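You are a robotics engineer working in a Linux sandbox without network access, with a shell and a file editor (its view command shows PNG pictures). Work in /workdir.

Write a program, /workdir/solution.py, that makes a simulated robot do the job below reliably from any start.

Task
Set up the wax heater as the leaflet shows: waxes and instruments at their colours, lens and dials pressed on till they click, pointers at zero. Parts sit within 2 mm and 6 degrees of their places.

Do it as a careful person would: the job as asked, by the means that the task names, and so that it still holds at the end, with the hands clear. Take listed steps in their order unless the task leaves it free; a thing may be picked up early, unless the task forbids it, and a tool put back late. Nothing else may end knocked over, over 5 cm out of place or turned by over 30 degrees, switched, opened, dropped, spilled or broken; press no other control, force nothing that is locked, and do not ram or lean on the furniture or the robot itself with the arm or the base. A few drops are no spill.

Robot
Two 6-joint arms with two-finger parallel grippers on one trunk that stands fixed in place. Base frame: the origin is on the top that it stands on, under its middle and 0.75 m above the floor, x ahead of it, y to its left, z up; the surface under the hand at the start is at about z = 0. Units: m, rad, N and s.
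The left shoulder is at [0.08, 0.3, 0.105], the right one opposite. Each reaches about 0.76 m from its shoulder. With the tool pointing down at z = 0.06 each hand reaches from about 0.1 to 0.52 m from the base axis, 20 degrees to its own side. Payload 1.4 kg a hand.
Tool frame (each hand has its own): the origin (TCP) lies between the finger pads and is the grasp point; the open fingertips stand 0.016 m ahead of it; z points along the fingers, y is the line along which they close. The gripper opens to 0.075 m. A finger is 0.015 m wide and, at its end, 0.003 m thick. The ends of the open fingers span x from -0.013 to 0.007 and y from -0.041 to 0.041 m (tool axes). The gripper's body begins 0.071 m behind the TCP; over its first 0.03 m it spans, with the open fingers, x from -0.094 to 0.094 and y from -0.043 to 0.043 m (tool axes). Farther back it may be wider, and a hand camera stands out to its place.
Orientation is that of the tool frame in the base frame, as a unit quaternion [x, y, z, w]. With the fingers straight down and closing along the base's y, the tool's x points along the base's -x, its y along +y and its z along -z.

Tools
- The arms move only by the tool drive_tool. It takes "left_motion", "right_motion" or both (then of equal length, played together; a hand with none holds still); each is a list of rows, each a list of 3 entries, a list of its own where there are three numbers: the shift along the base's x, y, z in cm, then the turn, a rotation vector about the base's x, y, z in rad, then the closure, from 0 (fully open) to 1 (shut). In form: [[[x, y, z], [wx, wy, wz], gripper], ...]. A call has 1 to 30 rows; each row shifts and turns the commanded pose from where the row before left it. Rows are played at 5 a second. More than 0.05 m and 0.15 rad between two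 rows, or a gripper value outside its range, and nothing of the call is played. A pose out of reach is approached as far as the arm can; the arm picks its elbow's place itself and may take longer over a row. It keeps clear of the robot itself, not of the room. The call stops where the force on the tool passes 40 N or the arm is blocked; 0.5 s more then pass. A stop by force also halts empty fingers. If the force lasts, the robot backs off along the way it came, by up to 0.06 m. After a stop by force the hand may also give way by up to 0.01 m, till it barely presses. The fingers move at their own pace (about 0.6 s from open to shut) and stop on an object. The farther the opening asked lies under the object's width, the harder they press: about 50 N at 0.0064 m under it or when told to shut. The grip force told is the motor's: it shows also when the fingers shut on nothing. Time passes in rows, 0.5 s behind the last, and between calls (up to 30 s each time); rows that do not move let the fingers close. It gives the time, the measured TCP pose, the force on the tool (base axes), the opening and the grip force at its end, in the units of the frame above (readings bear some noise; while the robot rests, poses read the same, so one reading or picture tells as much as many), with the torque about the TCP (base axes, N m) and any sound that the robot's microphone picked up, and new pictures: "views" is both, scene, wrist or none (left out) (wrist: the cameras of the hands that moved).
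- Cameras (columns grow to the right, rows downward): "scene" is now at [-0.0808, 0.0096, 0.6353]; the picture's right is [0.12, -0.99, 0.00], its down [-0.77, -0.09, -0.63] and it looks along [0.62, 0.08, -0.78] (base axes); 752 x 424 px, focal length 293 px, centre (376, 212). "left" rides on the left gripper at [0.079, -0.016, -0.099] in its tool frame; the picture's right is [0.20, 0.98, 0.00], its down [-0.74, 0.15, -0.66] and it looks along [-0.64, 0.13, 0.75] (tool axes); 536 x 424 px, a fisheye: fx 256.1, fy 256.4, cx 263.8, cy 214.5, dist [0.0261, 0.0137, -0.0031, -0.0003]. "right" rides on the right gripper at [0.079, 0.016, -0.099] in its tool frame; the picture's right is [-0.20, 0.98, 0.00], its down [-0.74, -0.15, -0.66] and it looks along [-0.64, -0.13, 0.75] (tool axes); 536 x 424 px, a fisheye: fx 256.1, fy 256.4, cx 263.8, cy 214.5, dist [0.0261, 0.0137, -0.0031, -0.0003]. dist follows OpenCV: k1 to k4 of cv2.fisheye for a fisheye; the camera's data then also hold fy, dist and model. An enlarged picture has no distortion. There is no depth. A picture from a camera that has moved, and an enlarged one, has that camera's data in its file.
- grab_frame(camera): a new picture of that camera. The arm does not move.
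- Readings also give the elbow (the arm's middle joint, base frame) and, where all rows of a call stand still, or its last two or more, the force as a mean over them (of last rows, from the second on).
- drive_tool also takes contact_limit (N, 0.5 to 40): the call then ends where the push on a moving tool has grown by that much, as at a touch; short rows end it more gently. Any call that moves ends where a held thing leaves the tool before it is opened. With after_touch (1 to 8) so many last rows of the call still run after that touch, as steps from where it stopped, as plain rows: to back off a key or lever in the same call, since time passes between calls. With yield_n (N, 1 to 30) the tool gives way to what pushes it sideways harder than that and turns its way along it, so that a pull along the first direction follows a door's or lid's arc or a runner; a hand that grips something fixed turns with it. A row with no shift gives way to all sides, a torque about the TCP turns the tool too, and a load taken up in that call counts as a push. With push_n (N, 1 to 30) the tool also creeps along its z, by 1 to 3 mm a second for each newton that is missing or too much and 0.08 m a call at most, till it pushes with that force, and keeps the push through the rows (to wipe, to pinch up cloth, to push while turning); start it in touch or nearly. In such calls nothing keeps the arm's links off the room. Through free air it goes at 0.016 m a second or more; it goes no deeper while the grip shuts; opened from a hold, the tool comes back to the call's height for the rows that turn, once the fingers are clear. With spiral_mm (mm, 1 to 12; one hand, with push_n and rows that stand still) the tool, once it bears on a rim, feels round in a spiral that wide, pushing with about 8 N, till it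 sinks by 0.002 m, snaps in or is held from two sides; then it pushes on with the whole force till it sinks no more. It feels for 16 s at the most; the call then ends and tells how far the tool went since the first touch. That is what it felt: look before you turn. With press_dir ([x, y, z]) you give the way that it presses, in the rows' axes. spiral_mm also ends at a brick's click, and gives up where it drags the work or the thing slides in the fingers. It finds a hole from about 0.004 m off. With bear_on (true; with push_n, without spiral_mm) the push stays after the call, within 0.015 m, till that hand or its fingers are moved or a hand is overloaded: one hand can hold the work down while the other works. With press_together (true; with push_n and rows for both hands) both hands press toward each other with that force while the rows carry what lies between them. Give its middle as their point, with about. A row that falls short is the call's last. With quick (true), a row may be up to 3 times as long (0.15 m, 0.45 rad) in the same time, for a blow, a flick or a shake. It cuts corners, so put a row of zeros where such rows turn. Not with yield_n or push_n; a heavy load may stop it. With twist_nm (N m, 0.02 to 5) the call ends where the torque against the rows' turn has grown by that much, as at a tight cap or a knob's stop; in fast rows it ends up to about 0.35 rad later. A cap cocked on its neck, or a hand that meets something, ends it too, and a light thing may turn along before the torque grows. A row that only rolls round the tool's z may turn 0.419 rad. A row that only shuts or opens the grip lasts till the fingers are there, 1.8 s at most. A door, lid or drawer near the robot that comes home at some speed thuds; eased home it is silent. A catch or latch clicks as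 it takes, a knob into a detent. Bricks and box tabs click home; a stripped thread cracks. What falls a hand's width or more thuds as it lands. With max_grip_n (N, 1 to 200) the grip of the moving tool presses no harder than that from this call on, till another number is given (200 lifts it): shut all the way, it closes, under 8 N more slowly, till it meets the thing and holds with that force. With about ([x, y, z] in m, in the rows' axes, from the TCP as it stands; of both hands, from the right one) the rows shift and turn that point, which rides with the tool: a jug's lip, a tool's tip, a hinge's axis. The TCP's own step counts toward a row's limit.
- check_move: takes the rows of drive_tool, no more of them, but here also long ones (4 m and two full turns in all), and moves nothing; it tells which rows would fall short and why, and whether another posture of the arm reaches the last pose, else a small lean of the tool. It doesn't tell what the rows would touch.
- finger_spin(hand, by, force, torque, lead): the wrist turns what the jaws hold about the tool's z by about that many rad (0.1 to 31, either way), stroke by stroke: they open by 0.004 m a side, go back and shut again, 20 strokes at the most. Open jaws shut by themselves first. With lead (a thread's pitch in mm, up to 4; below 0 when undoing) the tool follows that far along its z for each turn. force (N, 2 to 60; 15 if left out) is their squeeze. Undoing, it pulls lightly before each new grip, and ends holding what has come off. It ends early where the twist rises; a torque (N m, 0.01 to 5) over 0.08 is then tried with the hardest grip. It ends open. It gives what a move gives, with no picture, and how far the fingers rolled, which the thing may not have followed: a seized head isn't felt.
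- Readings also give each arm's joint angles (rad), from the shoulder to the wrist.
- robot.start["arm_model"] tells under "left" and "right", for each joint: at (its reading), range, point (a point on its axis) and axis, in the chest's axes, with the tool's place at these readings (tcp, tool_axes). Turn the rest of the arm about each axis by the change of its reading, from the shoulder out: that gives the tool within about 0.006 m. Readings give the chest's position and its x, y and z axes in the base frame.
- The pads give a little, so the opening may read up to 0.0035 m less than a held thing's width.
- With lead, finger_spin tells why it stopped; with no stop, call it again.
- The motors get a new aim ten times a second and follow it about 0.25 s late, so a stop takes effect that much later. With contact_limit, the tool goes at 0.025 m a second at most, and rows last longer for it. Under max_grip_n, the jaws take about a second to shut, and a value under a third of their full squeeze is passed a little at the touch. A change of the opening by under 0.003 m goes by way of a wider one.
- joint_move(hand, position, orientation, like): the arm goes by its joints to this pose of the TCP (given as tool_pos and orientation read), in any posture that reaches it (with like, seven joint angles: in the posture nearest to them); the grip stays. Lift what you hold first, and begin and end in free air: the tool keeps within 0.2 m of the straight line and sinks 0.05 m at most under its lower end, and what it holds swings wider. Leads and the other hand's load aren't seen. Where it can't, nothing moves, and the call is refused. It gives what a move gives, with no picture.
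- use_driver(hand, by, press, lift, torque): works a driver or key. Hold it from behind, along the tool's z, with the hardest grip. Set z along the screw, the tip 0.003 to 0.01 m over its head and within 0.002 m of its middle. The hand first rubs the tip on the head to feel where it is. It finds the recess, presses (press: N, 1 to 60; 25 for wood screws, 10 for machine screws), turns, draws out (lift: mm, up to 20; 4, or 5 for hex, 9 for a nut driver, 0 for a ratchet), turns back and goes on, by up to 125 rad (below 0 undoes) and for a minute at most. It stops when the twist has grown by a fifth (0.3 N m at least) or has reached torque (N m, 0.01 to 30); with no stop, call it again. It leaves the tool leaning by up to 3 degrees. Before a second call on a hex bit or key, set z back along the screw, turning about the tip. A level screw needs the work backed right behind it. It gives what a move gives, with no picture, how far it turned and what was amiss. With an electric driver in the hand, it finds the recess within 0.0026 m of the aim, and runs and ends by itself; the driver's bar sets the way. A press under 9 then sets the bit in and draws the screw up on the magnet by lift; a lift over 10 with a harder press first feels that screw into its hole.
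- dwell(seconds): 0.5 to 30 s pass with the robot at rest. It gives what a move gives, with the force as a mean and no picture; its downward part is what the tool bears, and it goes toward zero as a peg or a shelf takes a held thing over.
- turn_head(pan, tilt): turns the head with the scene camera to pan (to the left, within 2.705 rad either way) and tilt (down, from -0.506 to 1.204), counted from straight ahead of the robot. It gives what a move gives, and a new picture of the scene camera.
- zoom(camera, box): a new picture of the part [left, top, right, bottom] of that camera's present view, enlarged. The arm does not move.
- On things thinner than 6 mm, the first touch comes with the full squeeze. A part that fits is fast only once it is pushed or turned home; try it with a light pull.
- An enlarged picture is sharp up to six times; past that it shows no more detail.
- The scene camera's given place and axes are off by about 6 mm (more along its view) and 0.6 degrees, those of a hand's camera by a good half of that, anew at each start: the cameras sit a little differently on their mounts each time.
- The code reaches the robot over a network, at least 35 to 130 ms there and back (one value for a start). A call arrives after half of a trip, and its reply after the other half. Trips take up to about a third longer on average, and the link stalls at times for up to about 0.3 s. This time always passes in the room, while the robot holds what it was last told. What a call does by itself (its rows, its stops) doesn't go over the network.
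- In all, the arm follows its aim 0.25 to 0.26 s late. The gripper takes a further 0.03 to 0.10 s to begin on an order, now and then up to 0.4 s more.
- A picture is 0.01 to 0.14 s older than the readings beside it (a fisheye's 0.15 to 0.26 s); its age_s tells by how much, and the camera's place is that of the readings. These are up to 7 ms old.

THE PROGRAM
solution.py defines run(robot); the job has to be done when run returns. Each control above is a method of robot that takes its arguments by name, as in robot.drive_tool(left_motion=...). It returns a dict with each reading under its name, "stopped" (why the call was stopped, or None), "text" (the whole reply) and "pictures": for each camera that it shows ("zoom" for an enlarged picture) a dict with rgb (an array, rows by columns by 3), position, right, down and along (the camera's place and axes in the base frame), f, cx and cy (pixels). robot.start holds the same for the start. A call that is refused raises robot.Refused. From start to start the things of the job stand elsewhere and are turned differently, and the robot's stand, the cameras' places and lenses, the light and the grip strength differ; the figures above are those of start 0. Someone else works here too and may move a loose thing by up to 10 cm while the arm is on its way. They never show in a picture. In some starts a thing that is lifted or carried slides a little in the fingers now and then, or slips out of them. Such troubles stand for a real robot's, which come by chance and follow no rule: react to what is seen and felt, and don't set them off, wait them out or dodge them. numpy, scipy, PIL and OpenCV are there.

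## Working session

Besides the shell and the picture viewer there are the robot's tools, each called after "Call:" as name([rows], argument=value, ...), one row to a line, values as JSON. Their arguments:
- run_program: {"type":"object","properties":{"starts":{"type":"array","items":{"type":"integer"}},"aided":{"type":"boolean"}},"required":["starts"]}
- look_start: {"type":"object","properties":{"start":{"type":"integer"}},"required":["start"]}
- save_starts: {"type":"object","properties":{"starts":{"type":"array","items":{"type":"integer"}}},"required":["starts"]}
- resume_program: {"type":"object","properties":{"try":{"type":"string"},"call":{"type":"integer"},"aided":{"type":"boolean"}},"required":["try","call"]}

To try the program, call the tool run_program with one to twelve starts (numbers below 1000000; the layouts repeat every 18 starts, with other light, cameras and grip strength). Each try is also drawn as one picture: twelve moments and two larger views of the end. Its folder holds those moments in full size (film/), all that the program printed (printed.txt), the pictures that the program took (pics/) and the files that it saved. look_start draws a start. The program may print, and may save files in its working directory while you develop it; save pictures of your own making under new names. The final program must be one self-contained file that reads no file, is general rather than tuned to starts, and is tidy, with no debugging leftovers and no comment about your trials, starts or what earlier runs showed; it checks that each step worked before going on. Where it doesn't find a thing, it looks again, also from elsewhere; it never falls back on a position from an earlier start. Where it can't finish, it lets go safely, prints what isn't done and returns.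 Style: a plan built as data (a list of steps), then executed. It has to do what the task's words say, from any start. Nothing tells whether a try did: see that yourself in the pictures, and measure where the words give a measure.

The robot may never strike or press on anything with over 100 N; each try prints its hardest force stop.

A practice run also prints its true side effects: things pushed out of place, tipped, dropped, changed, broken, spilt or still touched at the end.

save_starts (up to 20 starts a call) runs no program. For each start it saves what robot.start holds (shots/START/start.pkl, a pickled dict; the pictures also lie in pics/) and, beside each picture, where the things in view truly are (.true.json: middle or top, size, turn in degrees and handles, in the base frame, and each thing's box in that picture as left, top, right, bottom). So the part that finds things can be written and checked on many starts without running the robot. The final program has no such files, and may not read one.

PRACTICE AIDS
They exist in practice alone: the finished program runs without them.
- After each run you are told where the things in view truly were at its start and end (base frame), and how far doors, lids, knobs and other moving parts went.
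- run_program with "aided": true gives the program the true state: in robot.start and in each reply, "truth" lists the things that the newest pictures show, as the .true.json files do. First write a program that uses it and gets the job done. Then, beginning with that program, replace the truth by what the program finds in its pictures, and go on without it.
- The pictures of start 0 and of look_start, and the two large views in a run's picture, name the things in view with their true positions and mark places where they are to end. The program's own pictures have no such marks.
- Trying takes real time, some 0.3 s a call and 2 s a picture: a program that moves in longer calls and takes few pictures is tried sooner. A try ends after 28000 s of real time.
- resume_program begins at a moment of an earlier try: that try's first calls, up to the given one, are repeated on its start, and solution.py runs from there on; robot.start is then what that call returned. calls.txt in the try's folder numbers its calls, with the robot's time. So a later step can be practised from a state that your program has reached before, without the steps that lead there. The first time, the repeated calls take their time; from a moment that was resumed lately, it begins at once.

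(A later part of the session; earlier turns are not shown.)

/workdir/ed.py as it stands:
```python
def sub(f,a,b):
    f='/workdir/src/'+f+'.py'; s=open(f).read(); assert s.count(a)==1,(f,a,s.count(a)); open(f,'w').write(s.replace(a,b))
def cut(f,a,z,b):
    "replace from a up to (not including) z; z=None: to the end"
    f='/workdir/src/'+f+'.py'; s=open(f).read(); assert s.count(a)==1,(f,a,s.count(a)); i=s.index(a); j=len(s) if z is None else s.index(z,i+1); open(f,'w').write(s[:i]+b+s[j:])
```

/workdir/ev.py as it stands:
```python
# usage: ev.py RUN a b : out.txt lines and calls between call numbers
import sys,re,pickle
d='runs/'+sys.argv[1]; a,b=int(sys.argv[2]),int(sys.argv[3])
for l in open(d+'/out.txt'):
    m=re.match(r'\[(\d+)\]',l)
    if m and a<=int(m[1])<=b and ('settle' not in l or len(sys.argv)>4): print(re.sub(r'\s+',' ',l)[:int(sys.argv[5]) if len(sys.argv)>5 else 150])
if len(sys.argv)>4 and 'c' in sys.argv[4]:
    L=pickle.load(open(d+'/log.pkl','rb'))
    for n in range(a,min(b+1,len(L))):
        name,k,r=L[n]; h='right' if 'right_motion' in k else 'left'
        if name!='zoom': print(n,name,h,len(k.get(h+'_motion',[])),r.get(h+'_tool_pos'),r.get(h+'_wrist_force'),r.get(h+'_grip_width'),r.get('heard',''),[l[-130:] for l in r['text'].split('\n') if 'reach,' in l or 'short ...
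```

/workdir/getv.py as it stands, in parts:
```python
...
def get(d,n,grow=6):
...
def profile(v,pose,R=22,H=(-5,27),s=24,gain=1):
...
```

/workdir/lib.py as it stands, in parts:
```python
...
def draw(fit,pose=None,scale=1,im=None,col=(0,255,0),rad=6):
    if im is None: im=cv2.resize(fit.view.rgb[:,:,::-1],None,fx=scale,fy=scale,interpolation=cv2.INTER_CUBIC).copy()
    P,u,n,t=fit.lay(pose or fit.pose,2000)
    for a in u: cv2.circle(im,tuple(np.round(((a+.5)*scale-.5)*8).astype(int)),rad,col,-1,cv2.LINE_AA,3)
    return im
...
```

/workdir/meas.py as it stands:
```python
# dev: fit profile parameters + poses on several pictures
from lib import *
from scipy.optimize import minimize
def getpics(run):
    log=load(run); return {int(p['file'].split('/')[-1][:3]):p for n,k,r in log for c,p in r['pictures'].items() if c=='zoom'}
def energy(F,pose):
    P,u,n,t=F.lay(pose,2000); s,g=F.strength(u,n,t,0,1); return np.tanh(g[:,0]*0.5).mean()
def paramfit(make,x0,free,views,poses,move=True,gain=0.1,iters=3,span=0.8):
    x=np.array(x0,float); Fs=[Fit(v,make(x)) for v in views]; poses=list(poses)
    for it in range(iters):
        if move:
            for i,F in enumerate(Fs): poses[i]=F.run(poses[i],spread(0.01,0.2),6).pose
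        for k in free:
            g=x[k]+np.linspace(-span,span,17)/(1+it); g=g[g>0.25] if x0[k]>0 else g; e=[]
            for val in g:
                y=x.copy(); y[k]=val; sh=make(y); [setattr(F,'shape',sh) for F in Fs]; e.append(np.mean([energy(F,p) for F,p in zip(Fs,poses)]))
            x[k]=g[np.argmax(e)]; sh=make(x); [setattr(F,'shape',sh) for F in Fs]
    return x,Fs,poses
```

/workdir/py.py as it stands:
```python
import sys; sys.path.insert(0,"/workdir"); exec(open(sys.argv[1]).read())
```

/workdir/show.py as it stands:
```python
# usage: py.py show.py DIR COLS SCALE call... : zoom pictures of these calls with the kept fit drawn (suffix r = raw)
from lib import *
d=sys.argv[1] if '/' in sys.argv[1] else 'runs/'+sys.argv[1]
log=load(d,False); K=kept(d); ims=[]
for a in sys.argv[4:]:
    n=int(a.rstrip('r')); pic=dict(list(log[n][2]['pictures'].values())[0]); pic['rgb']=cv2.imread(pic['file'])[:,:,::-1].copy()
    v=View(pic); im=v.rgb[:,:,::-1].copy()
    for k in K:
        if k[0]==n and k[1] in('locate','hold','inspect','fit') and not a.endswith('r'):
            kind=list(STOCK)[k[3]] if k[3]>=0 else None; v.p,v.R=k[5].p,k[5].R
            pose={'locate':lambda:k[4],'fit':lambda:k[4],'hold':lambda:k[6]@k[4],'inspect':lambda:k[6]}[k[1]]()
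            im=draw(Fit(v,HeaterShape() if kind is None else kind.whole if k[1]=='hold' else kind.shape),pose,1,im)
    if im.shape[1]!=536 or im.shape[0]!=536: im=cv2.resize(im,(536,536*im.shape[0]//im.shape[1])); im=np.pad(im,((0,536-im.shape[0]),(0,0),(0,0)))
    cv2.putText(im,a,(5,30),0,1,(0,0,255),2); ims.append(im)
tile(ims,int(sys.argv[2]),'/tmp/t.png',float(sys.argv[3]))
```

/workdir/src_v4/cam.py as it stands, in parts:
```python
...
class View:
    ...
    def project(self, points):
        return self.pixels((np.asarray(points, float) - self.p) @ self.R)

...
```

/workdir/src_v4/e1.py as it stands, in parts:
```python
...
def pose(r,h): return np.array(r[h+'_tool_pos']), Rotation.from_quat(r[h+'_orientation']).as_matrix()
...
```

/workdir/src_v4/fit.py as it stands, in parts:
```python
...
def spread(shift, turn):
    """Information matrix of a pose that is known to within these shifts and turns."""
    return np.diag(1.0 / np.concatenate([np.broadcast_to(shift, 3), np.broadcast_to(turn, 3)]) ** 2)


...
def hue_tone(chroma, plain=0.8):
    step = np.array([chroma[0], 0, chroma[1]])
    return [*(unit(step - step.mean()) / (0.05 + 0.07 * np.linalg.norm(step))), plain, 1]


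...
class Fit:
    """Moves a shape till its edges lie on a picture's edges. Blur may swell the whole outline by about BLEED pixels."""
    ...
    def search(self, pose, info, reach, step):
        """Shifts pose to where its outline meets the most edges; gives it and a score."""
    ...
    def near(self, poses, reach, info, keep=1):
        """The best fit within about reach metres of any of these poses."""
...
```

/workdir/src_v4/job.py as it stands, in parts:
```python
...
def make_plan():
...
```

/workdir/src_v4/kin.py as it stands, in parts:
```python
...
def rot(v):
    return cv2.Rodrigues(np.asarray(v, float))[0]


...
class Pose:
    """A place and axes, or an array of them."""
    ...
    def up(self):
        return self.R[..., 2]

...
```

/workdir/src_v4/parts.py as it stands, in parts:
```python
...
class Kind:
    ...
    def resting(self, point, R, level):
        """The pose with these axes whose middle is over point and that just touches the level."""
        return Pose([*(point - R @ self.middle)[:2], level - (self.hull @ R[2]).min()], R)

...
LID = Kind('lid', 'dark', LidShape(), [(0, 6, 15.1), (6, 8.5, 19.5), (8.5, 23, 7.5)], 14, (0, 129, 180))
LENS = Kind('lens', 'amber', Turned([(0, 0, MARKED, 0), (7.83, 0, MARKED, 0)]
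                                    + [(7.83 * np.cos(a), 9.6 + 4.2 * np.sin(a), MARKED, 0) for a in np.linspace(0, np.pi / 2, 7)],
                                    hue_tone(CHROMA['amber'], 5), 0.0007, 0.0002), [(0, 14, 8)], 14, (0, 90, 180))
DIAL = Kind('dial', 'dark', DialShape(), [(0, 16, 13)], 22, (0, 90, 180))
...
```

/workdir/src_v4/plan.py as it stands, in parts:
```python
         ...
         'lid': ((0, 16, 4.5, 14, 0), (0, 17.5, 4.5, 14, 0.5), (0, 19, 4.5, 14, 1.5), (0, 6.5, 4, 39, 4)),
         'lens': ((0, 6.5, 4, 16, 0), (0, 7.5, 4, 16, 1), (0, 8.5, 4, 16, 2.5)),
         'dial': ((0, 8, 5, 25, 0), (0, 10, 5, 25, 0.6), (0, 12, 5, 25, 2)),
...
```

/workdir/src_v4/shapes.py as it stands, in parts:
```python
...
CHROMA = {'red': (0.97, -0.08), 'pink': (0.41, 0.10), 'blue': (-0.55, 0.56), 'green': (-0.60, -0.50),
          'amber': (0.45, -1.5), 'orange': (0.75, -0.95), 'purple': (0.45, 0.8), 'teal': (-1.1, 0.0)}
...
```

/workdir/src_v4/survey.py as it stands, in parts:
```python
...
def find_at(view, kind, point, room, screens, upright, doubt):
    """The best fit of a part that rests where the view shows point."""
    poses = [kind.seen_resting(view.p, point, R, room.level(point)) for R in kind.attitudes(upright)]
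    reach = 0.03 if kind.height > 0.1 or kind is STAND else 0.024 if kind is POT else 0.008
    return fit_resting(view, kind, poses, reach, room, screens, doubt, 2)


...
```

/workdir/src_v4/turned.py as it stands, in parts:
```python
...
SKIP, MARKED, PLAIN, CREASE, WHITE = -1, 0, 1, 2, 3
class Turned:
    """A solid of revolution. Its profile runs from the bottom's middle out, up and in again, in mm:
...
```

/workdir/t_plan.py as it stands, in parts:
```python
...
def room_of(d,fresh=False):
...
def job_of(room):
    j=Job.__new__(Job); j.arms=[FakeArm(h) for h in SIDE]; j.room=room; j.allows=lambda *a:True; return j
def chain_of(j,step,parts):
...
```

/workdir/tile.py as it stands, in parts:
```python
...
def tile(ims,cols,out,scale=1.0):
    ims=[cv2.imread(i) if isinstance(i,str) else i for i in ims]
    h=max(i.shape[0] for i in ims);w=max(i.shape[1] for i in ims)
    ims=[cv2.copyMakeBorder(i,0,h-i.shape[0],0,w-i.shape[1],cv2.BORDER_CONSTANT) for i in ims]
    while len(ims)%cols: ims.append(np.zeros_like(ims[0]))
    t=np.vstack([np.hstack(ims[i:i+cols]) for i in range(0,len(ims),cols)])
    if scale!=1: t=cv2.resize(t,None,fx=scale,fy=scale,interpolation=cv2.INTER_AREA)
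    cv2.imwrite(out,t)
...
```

```bash
cd /workdir; cat > /tmp/t.py <<'EOF'
from getv import *
def lens(rs=4.6,ch=0.9,cyl=9.6,dome=4.2,top=0,R=7.83):
    return Turned([(0,6,SKIP,0),(rs,6,SKIP,0),(rs,ch,CREASE,0),(rs+ch,0,CREASE,2),(R,0,MARKED,1)]+[(top+(R-top)*np.cos(a),cyl+dome*np.sin(a),MARKED,0) for a in np.linspace(0,np.pi/2,7)]+[(0,cyl+dome,SKIP,0)]*(top>0),hue_tone(CHROMA['amber'],5),0.0007,0.0002)
ims=[]
for n in (347,349,353,363,385):
    v,p=get('016_start14',n); c=p@LENS.middle
    for sh in (lens(),):
        st=Pose(c+Z*0.007,rot(X*np.pi)) if n<360 else p@Pose(Z*0.014,rot(X*np.pi))
        f=Fit(v,sh).near([st],0.006,spread(0.01,0.03),2); print(n,f.score,f.pose.p*1000,f.pose.up)
        u=v.project(f.pose@LENS.middle).astype(int); s=4 if n<360 else 1.5; h=int(270/s)
        im=draw(f,scale=s,rad=9); u=(u*s).astype(int); im=np.pad(im,((270,270),(270,270),(0,0))); ims.append(im[u[1]:u[1]+540,u[0]:u[0]+540])
v,p=get('016_start14',349); f=Fit(v,lens()).near([Pose(p@LENS.middle+Z*0.007,rot(X*np.pi))],0.006,spread(0.01,0.03),2)
ims.append(cv2.resize(profile(v,f.pose,11,(-4,18)),(540,540)))
tile(ims,3,'/tmp/t.png',0.8)
EOF
python3 py.py /tmp/t.py
```

```text
347 0.4890414283912439 [ 201.3211 -487.9492   16.1353] [ 0.0785  0.0344 -0.9963]
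349 0.4009335394848451 [ 201.8648 -490.0462   10.6961] [ 0.0522 -0.0641 -0.9966]
353 0.8145987956061669 [ 201.5975 -488.8304   18.5154] [ 0.3775  0.02   -0.9258]
363 0.548837181649492 [ 324.6997 -213.2566   87.7922] [ 0.1324  0.1295 -0.9827]
385 0.6415559121710337 [ 326.5661 -211.5038   86.8171] [ 0.1431  0.042  -0.9888]
```

View /tmp/t.png

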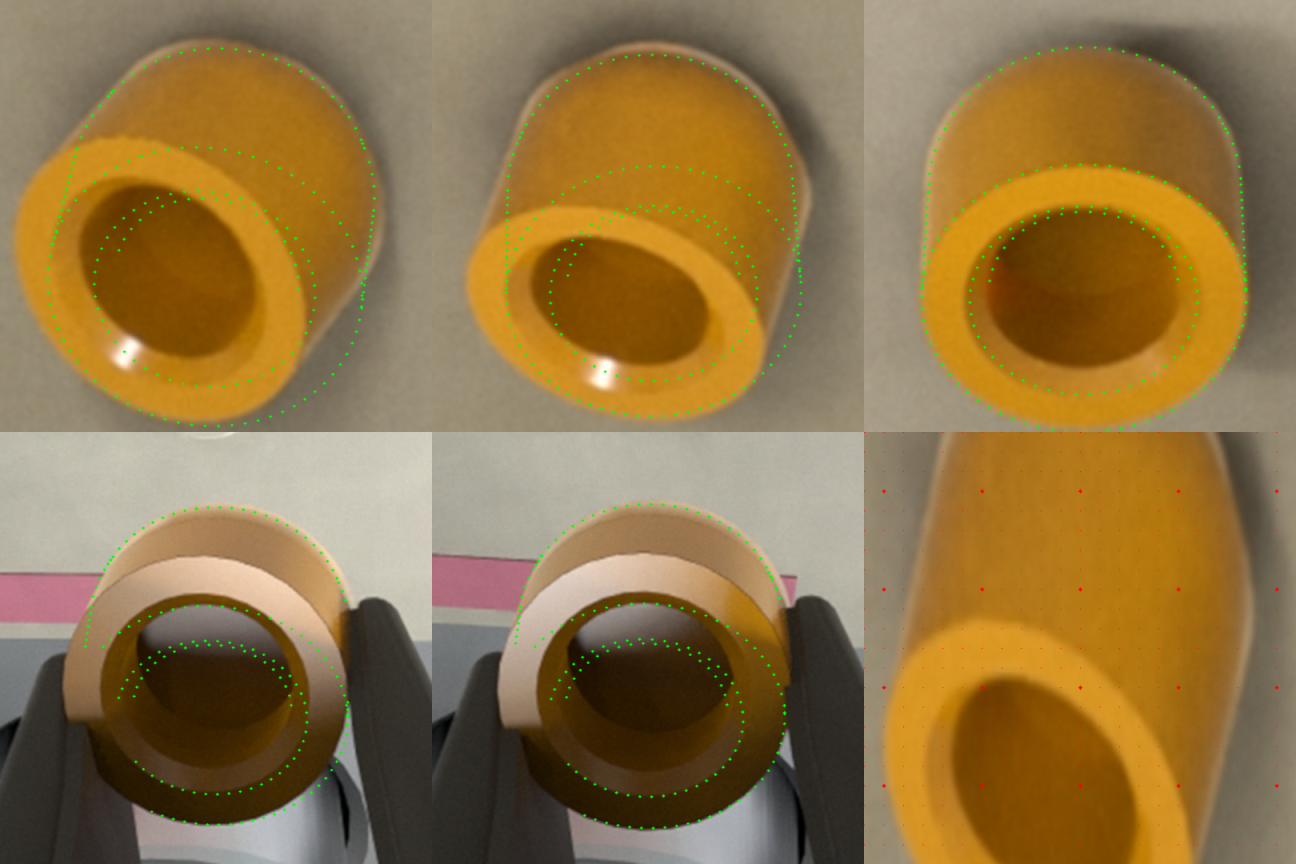

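```bash
cd /workdir; cat > /tmp/t.py <<'EOF'
from getv import *
def lens(dome,R=7.9,rs=4.7,ch=1.1):
    return Turned([(0,6,SKIP,0),(rs,6,SKIP,0),(rs,ch,PLAIN,1),(rs+ch,0,CREASE,2),(R,0,MARKED,1)]+[(r,z,MARKED,0) for r,z in dome],hue_tone(CHROMA['amber'],5),0.0007,0.0002)
D={'ell':[(7.9*np.cos(a),9.6+4.2*np.sin(a)) for a in np.linspace(0,np.pi/2,7)],'f1':[(7.9,9),(6.4,12),(3.2,13.6),(0,14)],'f2':[(7.9,9),(5.6,12.5),(0,14)],'f3':[(7.9,9),(6.9,11.5),(4,13.3),(0,14)]}
ims=[]
for name,d in D.items():
  for n in (347,349,351,353):
    v,p=get('016_start14',n); c=p@LENS.middle
    P=[Pose(c-R@LENS.middle,R) for a in np.arange(12)*np.pi/6 for R in [rot(Z*a)@rot(Y*np.radians(155))]]
    f=Fit(v,lens(d)).near(P,0.006,spread(0.01,0.2),3); print(name,n,'%.2f'%f.score,(f.pose@LENS.middle*1000).round(1),np.degrees([np.arccos(f.pose.up[2]),np.arctan2(*f.pose.up[1::-1])]).round())
    if name=='f1' and n!=351:
        u=v.project(f.pose@LENS.middle).astype(int); s=4
        im=draw(f,scale=s,rad=9); u=(u*s).astype(int); im=np.pad(im,((270,270),(270,270),(0,0))); ims.append(im[u[1]:u[1]+540,u[0]:u[0]+540])
        ims.append(cv2.resize(profile(v,f.pose,11,(-4,18)),(540,540)))
tile(ims[::2]+ims[1::2],3,'/tmp/t.png',0.7)
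EOF
python3 py.py /tmp/t.py
```

```text
ell 347 0.86 [ 201.7 -487.8    8.3] [157.   5.]
ell 349 0.85 [ 203.2 -487.2    8.1] [156.   6.]
ell 351 0.90 [ 202.6 -487.3    9.4] [156.   4.]
ell 353 0.69 [ 203.6 -488.8    8.2] [146.   1.]
f1 347 0.84 [ 202.  -486.6   10.5] [156.   6.]
f1 349 0.82 [ 203.5 -486.5    9. ] [156.   7.]
f1 351 0.86 [ 202.9 -486.7   10.4] [155.   5.]
f1 353 0.68 [ 204.  -488.7    9.6] [146.   3.]
f2 347 0.81 [ 202.2 -485.6   12.2] [155.   9.]
f2 349 0.75 [ 203.7 -485.8    9.9] [156.   7.]
f2 351 0.81 [ 203.2 -486.2   11.5] [155.   6.]
f2 353 0.64 [ 204.4 -488.7   10.8] [145.   3.]
f3 347 0.85 [ 201.8 -487.1    9.7] [156.   7.]
f3 349 0.85 [ 203.4 -486.7    8.8] [156.   6.]
f3 351 0.88 [ 202.7 -487.     9.8] [156.   6.]
f3 353 0.69 [ 203.9 -488.7    9.3] [146.   3.]
```

View /tmp/t.png

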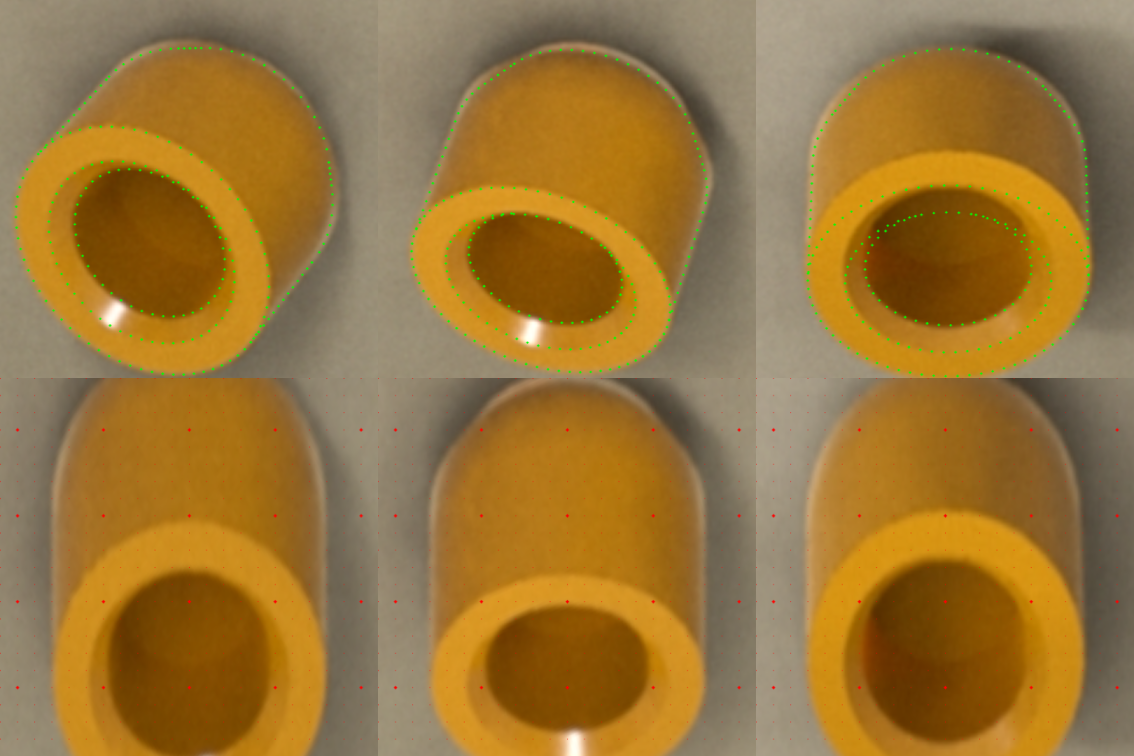

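```bash
cd /workdir; cat > /tmp/e.py <<'EOF'
from ed import *
sub('parts',"Turned([(0, 0, MARKED, 0), (7.83, 0, MARKED, 0)]\n","Turned([(0, 6, SKIP, 0), (4.7, 6, SKIP, 0), (4.7, 1.1, PLAIN, 1), (5.8, 0, CREASE, 2), (7.83, 0, MARKED, 1)]\n")
sub('parts',"[(0, 14, 8)], 14, (0, 90, 180))","[(0, 11.5, 8), (11.5, 14, 3)], 14, (0, 90, 156))")
sub('plan',"(0, 8.5, 4, 16, 2.5)),","(0, 8.5, 4, 16, 2.5), (0, 7.5, 2.5, 16, 3)),")
EOF
python3 py.py /tmp/e.py; cat > /tmp/t.py <<'EOF'
from t_plan import *
from getv import get
room=room_of('016_start14',True); j=job_of(room); plan=make_plan(); i=12
part=[p for p in room.loose if p.kind is LENS][0]; print(part.score,part.pose.up,part.middle)
for n in (347,349,351,353):
    v,p=get('016_start14',n); v.cast=np.zeros(2)
    print(n,[('%.2f'%f.score,f.pose.up.round(2),f.is_level) for u in (True,False) for f in [find_at(v,LENS,p@LENS.middle,room,[],u,0.003)]])
room.done=plan[:i]; later={s.kind for s in plan[i:]}; room.loose=[p for p in room.loose if p.kind in later]
for a in (0,1.5,3,4.5):
    part.pose=LENS.resting(np.array([0.202,-0.488,0]),rot(Z*a)@rot(Y*np.radians(156)),0); t=time.time()
    print(chain_of(j,plan[i],[part])[0],time.time()-t)
EOF
python3 py.py /tmp/t.py; grep -h "survey\|sweep" runs/016_start17/out.txt | head -4 | cut -c1-560; python3 ev.py 016_start17 190 222 | cut -c1-130 | grep -v "seated\|survey"
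```

```text
0.8418576245592472 [-0.0894  0.9959  0.0134] [ 0.2028 -0.488   0.0082]
347 [('0.46', array([0.14, 0.35, 0.93]), False), ('0.77', array([ 0.39,  0.03, -0.92]), True)]
349 [('0.55', array([-0.42, -0.05,  0.91]), False), ('0.77', array([ 0.4 ,  0.04, -0.92]), True)]
351 [('0.66', array([-0.48, -0.09,  0.88]), False), ('0.80', array([ 0.41,  0.03, -0.91]), True)]
353 [('0.68', array([-0.41, -0.01,  0.91]), False), ('0.78', array([ 0.4 ,  0.01, -0.92]), True)]
lens r24(27,20) r12(50,40) 31.70707893371582
lens r22(25,20) r11(50,40) 25.439956665039062
lens r22(25,20) r11(50,40) 28.0322687625885
lens r23(25,20) r12(50,40) 28.858538150787354
[14] survey [401.2 163.7   0. ] stan:0.92(379,-147,1.0) inst:0.98(455,-110,1.0) inst:0.97(455,-180,1.0) inst:0.96(455,-40,1.0) lens:0.94(102,-43,1.0) plug:0.91(567,448,1.0) plug:0.89(205,125,1.0) dial:0.89(283,-285,1.0) plug:0.88(244,403,1.0) pot:0.87(281,335,1.0) plug:0.84(378,319,1.0) pot:0.84(299,455,1.0) lid:0.83(534,558,1.0) lid:0.80(161,601,1.0) dial:0.74(224,-46,0.9) lid:0.72(167,490,1.0) lid:0.70(471,401,1.0) pot:0.67(401,670,1.0) pot:0.64(410,37,-0.0)
[117] survey [401.3 162.9   0. ] stan:0.92(379,-147,1.0) inst:0.98(455,-110,1.0) inst:0.97(455,-180,1.0) inst:0.96(455,-40,1.0) lens:0.94(102,-43,1.0) plug:0.91(567,448,1.0) dial:0.89(283,-285,1.0) plug:0.89(205,125,1.0) plug:0.88(244,403,1.0) plug:0.84(378,319,1.0) lid:0.84(534,558,1.0) lid:0.80(161,601,1.0) dial:0.73(224,-46,0.9) lid:0.73(168,491,1.0) lid:0.69(471,401,1.0) pot:0.57(415,38,0.0)
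[135] survey [401.2 163.7   0. ] stan:0.92(379,-147,1.0) inst:0.98(455,-110,1.0) inst:0.97(455,-180,1.0) inst:0.96(455,-40,1.0) lens:0.93(102,-43,1.0) plug:0.91(567,448,1.0) dial:0.89(283,-285,1.0) plug:0.89(205,125,1.0) plug:0.88(244,403,1.0) plug:0.84(378,319,1.0) lid:0.84(534,559,1.0) lid:0.81(161,601,1.0) dial:0.73(225,-46,0.9) lid:0.73(167,490,1.0) lid:0.71(471,401,1.0) pot:0.57(304,39,-0.0)
[153] survey [401.8 161.6   0. ] stan:0.92(379,-147,1.0) inst:0.98(455,-110,1.0) inst:0.97(455,-180,1.0) inst:0.96(455,-40,1.0) lens:0.94(102,-43,1.0) plug:0.92(567,448,1.0) dial:0.89(283,-285,1.0) plug:0.89(244,403,1.0) plug:0.88(205,125,1.0) lid:0.84(534,558,1.0) plug:0.84(378,319,1.0) lid:0.81(161,601,1.0) dial:0.73(224,-46,0.9) lid:0.72(167,490,1.0) lid:0.71(471,401,1.0) pot:0.56(387,77,-0.1)
[191] locate pot 0.525 [-1.1 6.5 -6. ] 1 True 
[191] move left 2.38 last [386.1 82.6 46. ] 36 [10, 10] 
[194] locate pot 0.378 [-0. 8.8 -8.3] 1 True 
[196] locate pot 0.512 [ 4.4 1.7 -12.1] 1 True 
[200] gripped 0 24.3 
[201] TROUBLE the pot is not in the hand 
[202] STEP pot in the green well 498 
[202] move left 2.43 last [384. 83.7 46. ] 36 [9, 10] 
[204] locate pot 0.343 [ 6.4 16.1 -6.5] 0.999 True 
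[206] locate pot 0.53 [ 9.8 0.8 -17.6] 1 True 
[210] gripped 0 45.3 
[211] TROUBLE the pot is not in the hand 
[212] STEP pot in the green well 520 
[212] move left 2.54 last [384.3 83.7 46. ] 36 [9, 10] 
[214] locate pot 0.575 [ 1. -10.2 -0.6] 0.0836 False 
[214] move right 6.8 last [384.6 92.4 62.8] 36 [45, 40] 
[217] locate pot 0.273 [25.3 18.1 2.5] -0.991 False 
[219] locate pot 0.285 [14.7 9.9 5.7] 0.00681 True 
[219] TROUBLE no pot where it was seen 
[219] STEP pot in the green well 537 
```

```bash
cd /workdir; grep -n "^SURE" src/*.py; sed -n '/^def find_loose/,/^def refind/p' src/survey.py; python3 - <<'EOF'
import glob,re,collections,numpy as np
R=collections.defaultdict(list); S=collections.defaultdict(list)
for f in sorted(glob.glob('/workdir/runs/01[56]_*/out.txt')):
    last=None; first=True
    for l in open(f):
        m=re.search(r'locate (\w+) (\S+)',l)
        if m: last=(m[1],float(m[2]),f[-16:-8]+l[:5])
        m=re.search(r'gripped (\S+)',l)
        if m and last and float(m[1])>5: R[last[0]].append(last[1:]); last=None
        if 'survey' in l and first:
            first=False
            for k,s,u in re.findall(r'(\w+):([\d.]+)\([^,]*,[^,]*,([^)]*)\)',l): S[k].append((float(s),float(u)))
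for k,v in R.items(): v.sort(); print(k,len(v),np.percentile([a[0] for a in v],[5,25,50]).round(2),v[:3])
for k,v in S.items(): v.sort(); print(k,len(v),np.percentile([a[0] for a in v],[5,25,50]).round(2),v[:7])
EOF
python3 ev.py 016_start15 36 66 | cut -c1-130 | grep -v "seated\|survey"; python3 ev.py 016_start20 84 94 s | cut -c1-110
```

```text
src/survey.py:4:SURE = 0.6
def find_loose(view, room, wanted, known, doubt, centre, half, on_deck):
    """The wanted parts that a view shows on the table and, if asked, on the heater's deck; known: solids that are accounted for."""
    body, fitted = heater_body(room.heater), room.fitted(room.heater)
    chart = Chart(view, 0.004, centre, half)
    chart.cover([body] + fitted + BASES + BASE_PLATES + room.leaflet[:1] + known)
    chart.keep_off(room.sides)
    found = find_parts(chart, wanted, room, [body] + fitted, doubt)
    if on_deck and np.all(np.abs(room.heater.p[:2] - centre) < np.add(half, 0.05)):
        chart = Chart(view, DECK, room.heater.p[:2], (0.14, 0.14))
        chart.cover(fitted + known + [s for part in found if part.score > SURE for s in part.solids()])
        chart.free &= body.distance(chart.points) < 0.016
        found += find_parts(chart, wanted, room, fitted, doubt)
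    return [part for part in distinct(found, wanted, view.p) if part.score > 0.55]


def refind_heater(view, room, reach):
pot 76 [0.72 0.83 0.88] [(0.568, '_start24[109]'), (0.655, '_start13[113]'), (0.699, '_start16[105]')]
plug 75 [0.6  0.67 0.72] [(0.591, '_start22[337]'), (0.592, '_start43[264]'), (0.596, '_start24[206]')]
lid 72 [0.56 0.64 0.66] [(0.524, '_start11[318]'), (0.547, '_start15[357]'), (0.552, '_start23[327]')]
lens 30 [0.75 0.8  0.85] [(0.672, '_start14[353]'), (0.747, '_start14[731]'), (0.763, '_start14[751]')]
dial 32 [0.69 0.75 0.78] [(0.632, '_start13[520]'), (0.687, '_start12[646]'), (0.693, '_start41[401]')]
stand 21 [0.63 0.68 0.76] [(0.615, '_start12[683]'), (0.626, '5_start9[672]'), (0.658, '_start22[538]')]
instrument 37 [0.88 0.91 0.95] [(0.881, '_start43[509]'), (0.883, '_start13[587]'), (0.884, '_start20[508]')]
inst 51 [0.95 0.96 0.97] [(0.95, 1.0), (0.95, 1.0), (0.95, 1.0), (0.95, 1.0), (0.95, 1.0), (0.95, 1.0), (0.95, 1.0)]
stan 17 [0.78 0.82 0.83] [(0.76, 1.0), (0.79, 1.0), (0.8, 1.0), (0.81, 1.0), (0.82, 1.0), (0.83, 1.0), (0.83, 1.0)]
lens 15 [0.91 0.97 0.98] [(0.84, 0.0), (0.94, 1.0), (0.96, 1.0), (0.97, 1.0), (0.97, 1.0), (0.97, 1.0), (0.98, 1.0)]
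plug 68 [0.78 0.85 0.88] [(0.73, -0.0), (0.75, -0.0), (0.77, 1.0), (0.77, 1.0), (0.79, 1.0), (0.8, -0.0), (0.8, 0.0)]
pot 67 [0.64 0.7  0.8 ] [(0.59, 1.0), (0.62, 1.0), (0.64, -0.0), (0.64, 1.0), (0.64, 1.0), (0.64, 1.0), (0.65, 1.0)]
dial 32 [0.77 0.88 0.89] [(0.74, 0.9), (0.75, 0.8), (0.79, 0.9), (0.81, 0.9), (0.82, 0.9), (0.82, 1.0), (0.84, 1.0)]
lid 67 [0.58 0.64 0.69] [(0.56, 1.0), (0.57, 0.9), (0.57, 1.0), (0.58, 1.0), (0.58, 1.0), (0.59, 1.0), (0.6, 1.0)]
[37] move left 2.43 last [144.9 222. 0.8] 36 [10, 10] 
[41] locate pot 0.823 [-0.9 0.6 2.6] 1 True 
[46] gripped 0.7 0.1 
[47] TROUBLE the pot is not in the hand 
[48] STEP pot in the red well 113 
[58] move left 4.28 last [145. 222.7 0. ] 36 [9, 10] 
[62] locate pot 0.138 [ -8.6 -17.4 3.6] -0.0474 True 
[62] TROUBLE no way to see it 
[62] STEP pot in the red well 120 
[87] locate pot 0.949 [-0.7 2.4 1.1] 1 True 
[90] settle [ 3.3 -1.5 -7.8] 
[91] settle [ 3.3 -1.6 -8. ] 
[92] settle [ 3.2 -2.3 -7.7] 
[93] settle [ 3.2 -2.2 -7.7] 
[93] TROUBLE the hand is held up 
[94] STEP pot in the blue well 175 
```

```bash
cd /workdir; python3 ev.py 016_start13 150 166 | cut -c1-120; python3 ev.py 016_start15 41 47 c | cut -c1-200 | tail -6; python3 ev.py 016_start20 88 91 c | cut -c1-200 | tail -4;  python3 show.py 016_start13 4 0.6 175 177 174 224; cp /tmp/t.png /tmp/a.png;  python3 show.py 016_start15 2 0.6 41 62; cp /tmp/t.png /tmp/b.png; python3 show.py 016_start20 2 0.6 87 $(python3 ev.py 016_start20 95 110 | grep locate | head -1 | sed 's/\[\([0-9]*\)\].*/\1/'); python3 -c "
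import cv2,numpy as np
a,b,c=[cv2.imread('/tmp/%s.png'%k) for k in 'abt']; d=np.hstack([b,c]); w=min(a.shape[1],d.shape[1]); cv2.imwrite('/tmp/t.png',np.vstack([a[:,:w],d[:,:w]]))"
```

```text
[152] down [ 1.3 0.2 24.3 -0.9 0.2 2.4] [-2.2, 1.1, -0.7] 
[153] down [ 1. -1.2 18.9 -5.9 -4.9 -0.7] [0.5, 0.3, 1.9] 
[154] down [ 3. -6.7 18.5 -33.9 -21.7 0.7] [-0.2, 3.6, 7.8] 
[157] hold 0.86 [ 2.7 -0. -4.9 0.8 129.3 -0.7] 34.8 
[158] heater 0.778 0.58 [-1.2 0.9 0.3 -0.9 0.4 2.4] 
[161] heater 0.785 0.578 [ 1.8 -0.5 0.1 -12.9 -19.5 -5.2] 
[163] down [-1.2 -0.4 25.4 1.5 -0.6 -1.3] [-1.2, 0.7, -0.1] 
[164] down [ 1.1 -0.5 19.1 -5.1 -6.9 1.5] [0.6, 0.7, 2.5] 
[165] down [ 3.8 -9.3 19.7 -49.6 -29. -6.2] [-2.8, 3.5, 6.2] 
42 check_move left 16 None None None  []
43 drive_tool left 1 [0.1507, 0.2412, 0.0757] [0.1, -1.8, 0.9] 0.066  []
44 drive_tool left 9 [0.1493, 0.2421, 0.04] [-0.8, -0.5, 0.2] 0.066  []
45 drive_tool left 8 [0.1502, 0.2413, 0.0409] [0.7, -0.6, -0.3] 0.066  []
46 drive_tool left 1 [0.1497, 0.2415, 0.0407] [-1.3, -0.2, -0.7] 0.0007  []
47 drive_tool left 1 [0.1495, 0.2416, 0.0406] [0.6, 0.6, -0.8] 0.0658  []
88 check_move right 22 None None None  []
89 drive_tool right 1 [0.1468, 0.1925, 0.0919] [0.0, 1.6, 0.3] 0.0659  []
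90 drive_tool right 10 [0.1446, 0.1932, 0.0589] [0.1, -2.3, 0.0] 0.0659  ['nd out of reach, approached as far as the arm can: row 3 (row 3: the arm would meet the other arm; short by 0.009 m and 0.017
91 drive_tool right 8 [0.1446, 0.1933, 0.0591] [0.4, -1.5, 0.3] 0.0659  ['hand out of reach, approached as far as the arm can: row 1 (row 1: the arm would meet the other arm; short by 0.011 m and 0.0 
```

View /tmp/t.png

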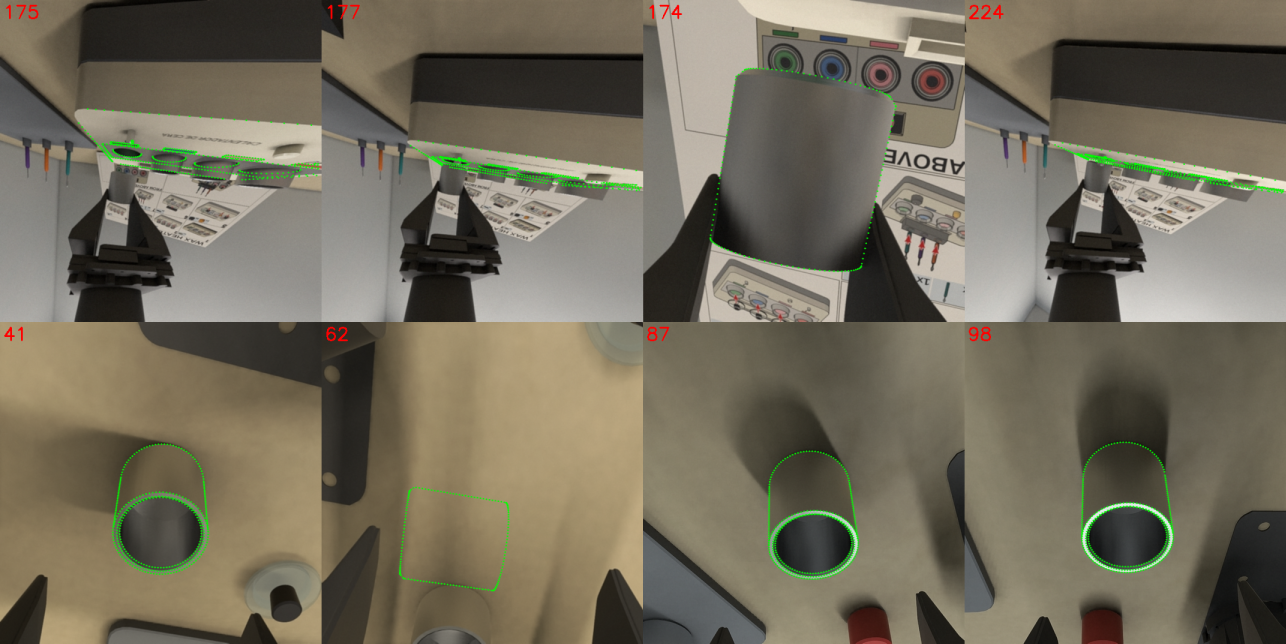

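```bash
cd /workdir; python3 - <<'EOF'
import glob,re,collections,numpy as np
R=collections.defaultdict(list)
for f in sorted(glob.glob('/workdir/runs/01[56]_*/out.txt')):
    cur=None
    for l in open(f):
        if 'STEP' in l:
            if cur and cur['n']: R[cur['kind'],cur['lean']].append((cur['n'],f[14:-8][-2:]+cur['at'],cur['cost']))
            w=l.split('STEP')[1].split(); kind=w[1] if w[0] in('red','pink','blue','green','left','right','orange','purple','teal') else w[0]; cur=dict(kind=kind,n=0,lean=-1,at='',cost=0)
        m=re.search(r'^(\[\d+\]) +move \w+ (\S+) last .*\[(\d+), (\d+)\]',l)
        if m: cur['lean']=int(round(int(m[4]),-1)); cur['at']=m[1]; cur['cost']=float(m[2])
        if ' hold ' in l and cur['lean']>=0: cur['n']+=1
for k in sorted(R): v=R[k]; print(k,len(v),'holds/put',dict(collections.Counter(a[0] for a in v)),[a for a in v if a[0]>1 and k[1]>=30][:5])
EOF
```

```text
('dial', 0) 18 holds/put {4: 1, 1: 16, 3: 1} []
('dial', 10) 8 holds/put {2: 2, 1: 6} []
('dial', 20) 3 holds/put {1: 3} []
('dial', 30) 1 holds/put {2: 1} [(2, '12[644]', 4.68)]
('dial', 40) 1 holds/put {1: 1} []
('instrument', 20) 16 holds/put {1: 15, 2: 1} []
('instrument', 30) 17 holds/put {1: 17} []
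('instrument', 40) 3 holds/put {2: 1, 1: 2} [(2, '15[555]', 5.34)]
('instrument', 50) 1 holds/put {3: 1} [(3, '15[584]', 17.5)]
('lens', 0) 21 holds/put {1: 10, 2: 7, 8: 2, 3: 2} []
('lens', 10) 4 holds/put {1: 3, 8: 1} []
('lens', 20) 3 holds/put {2: 1, 1: 2} []
('lens', 40) 1 holds/put {1: 1} []
('lid', 0) 8 holds/put {1: 8} []
('lid', 10) 37 holds/put {1: 34, 2: 3} []
('lid', 20) 10 holds/put {1: 10} []
('lid', 30) 4 holds/put {1: 2, 2: 2} [(2, '12[516]', 4.43), (2, '23[335]', 3.67)]
('lid', 40) 6 holds/put {1: 6} []
('pot', 0) 12 holds/put {1: 12} []
('pot', 10) 31 holds/put {1: 27, 2: 4} []
('pot', 20) 14 holds/put {1: 12, 2: 2} []
('pot', 30) 8 holds/put {1: 8} []
('pot', 40) 8 holds/put {2: 4, 1: 2, 7: 1, 8: 1} [(2, '23[137]', 5.73), (2, '25[105]', 5.73), (2, 't9[133]', 5.76), (7, '13[110]', 6.04), (2, '15[183]', 5.95)]
('pot', 50) 2 holds/put {1: 2} []
('stand', 0) 1 holds/put {1: 1} []
('stand', 10) 3 holds/put {1: 3} []
('stand', 20) 5 holds/put {1: 3, 2: 2} []
('stand', 30) 3 holds/put {1: 3} []
('stand', 40) 1 holds/put {1: 1} []
('stand', 50) 3 holds/put {1: 3} []
('wax', 0) 9 holds/put {1: 9} []
('wax', 10) 31 holds/put {1: 29, 2: 2} []
('wax', 20) 9 holds/put {1: 7, 2: 2} []
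('wax', 30) 5 holds/put {1: 5} []
('wax', 40) 8 holds/put {2: 2, 1: 6} [(2, '12[456]', 7.64), (2, 't8[157]', 9.62)]
('wax', 50) 3 holds/put {1: 3} []
```

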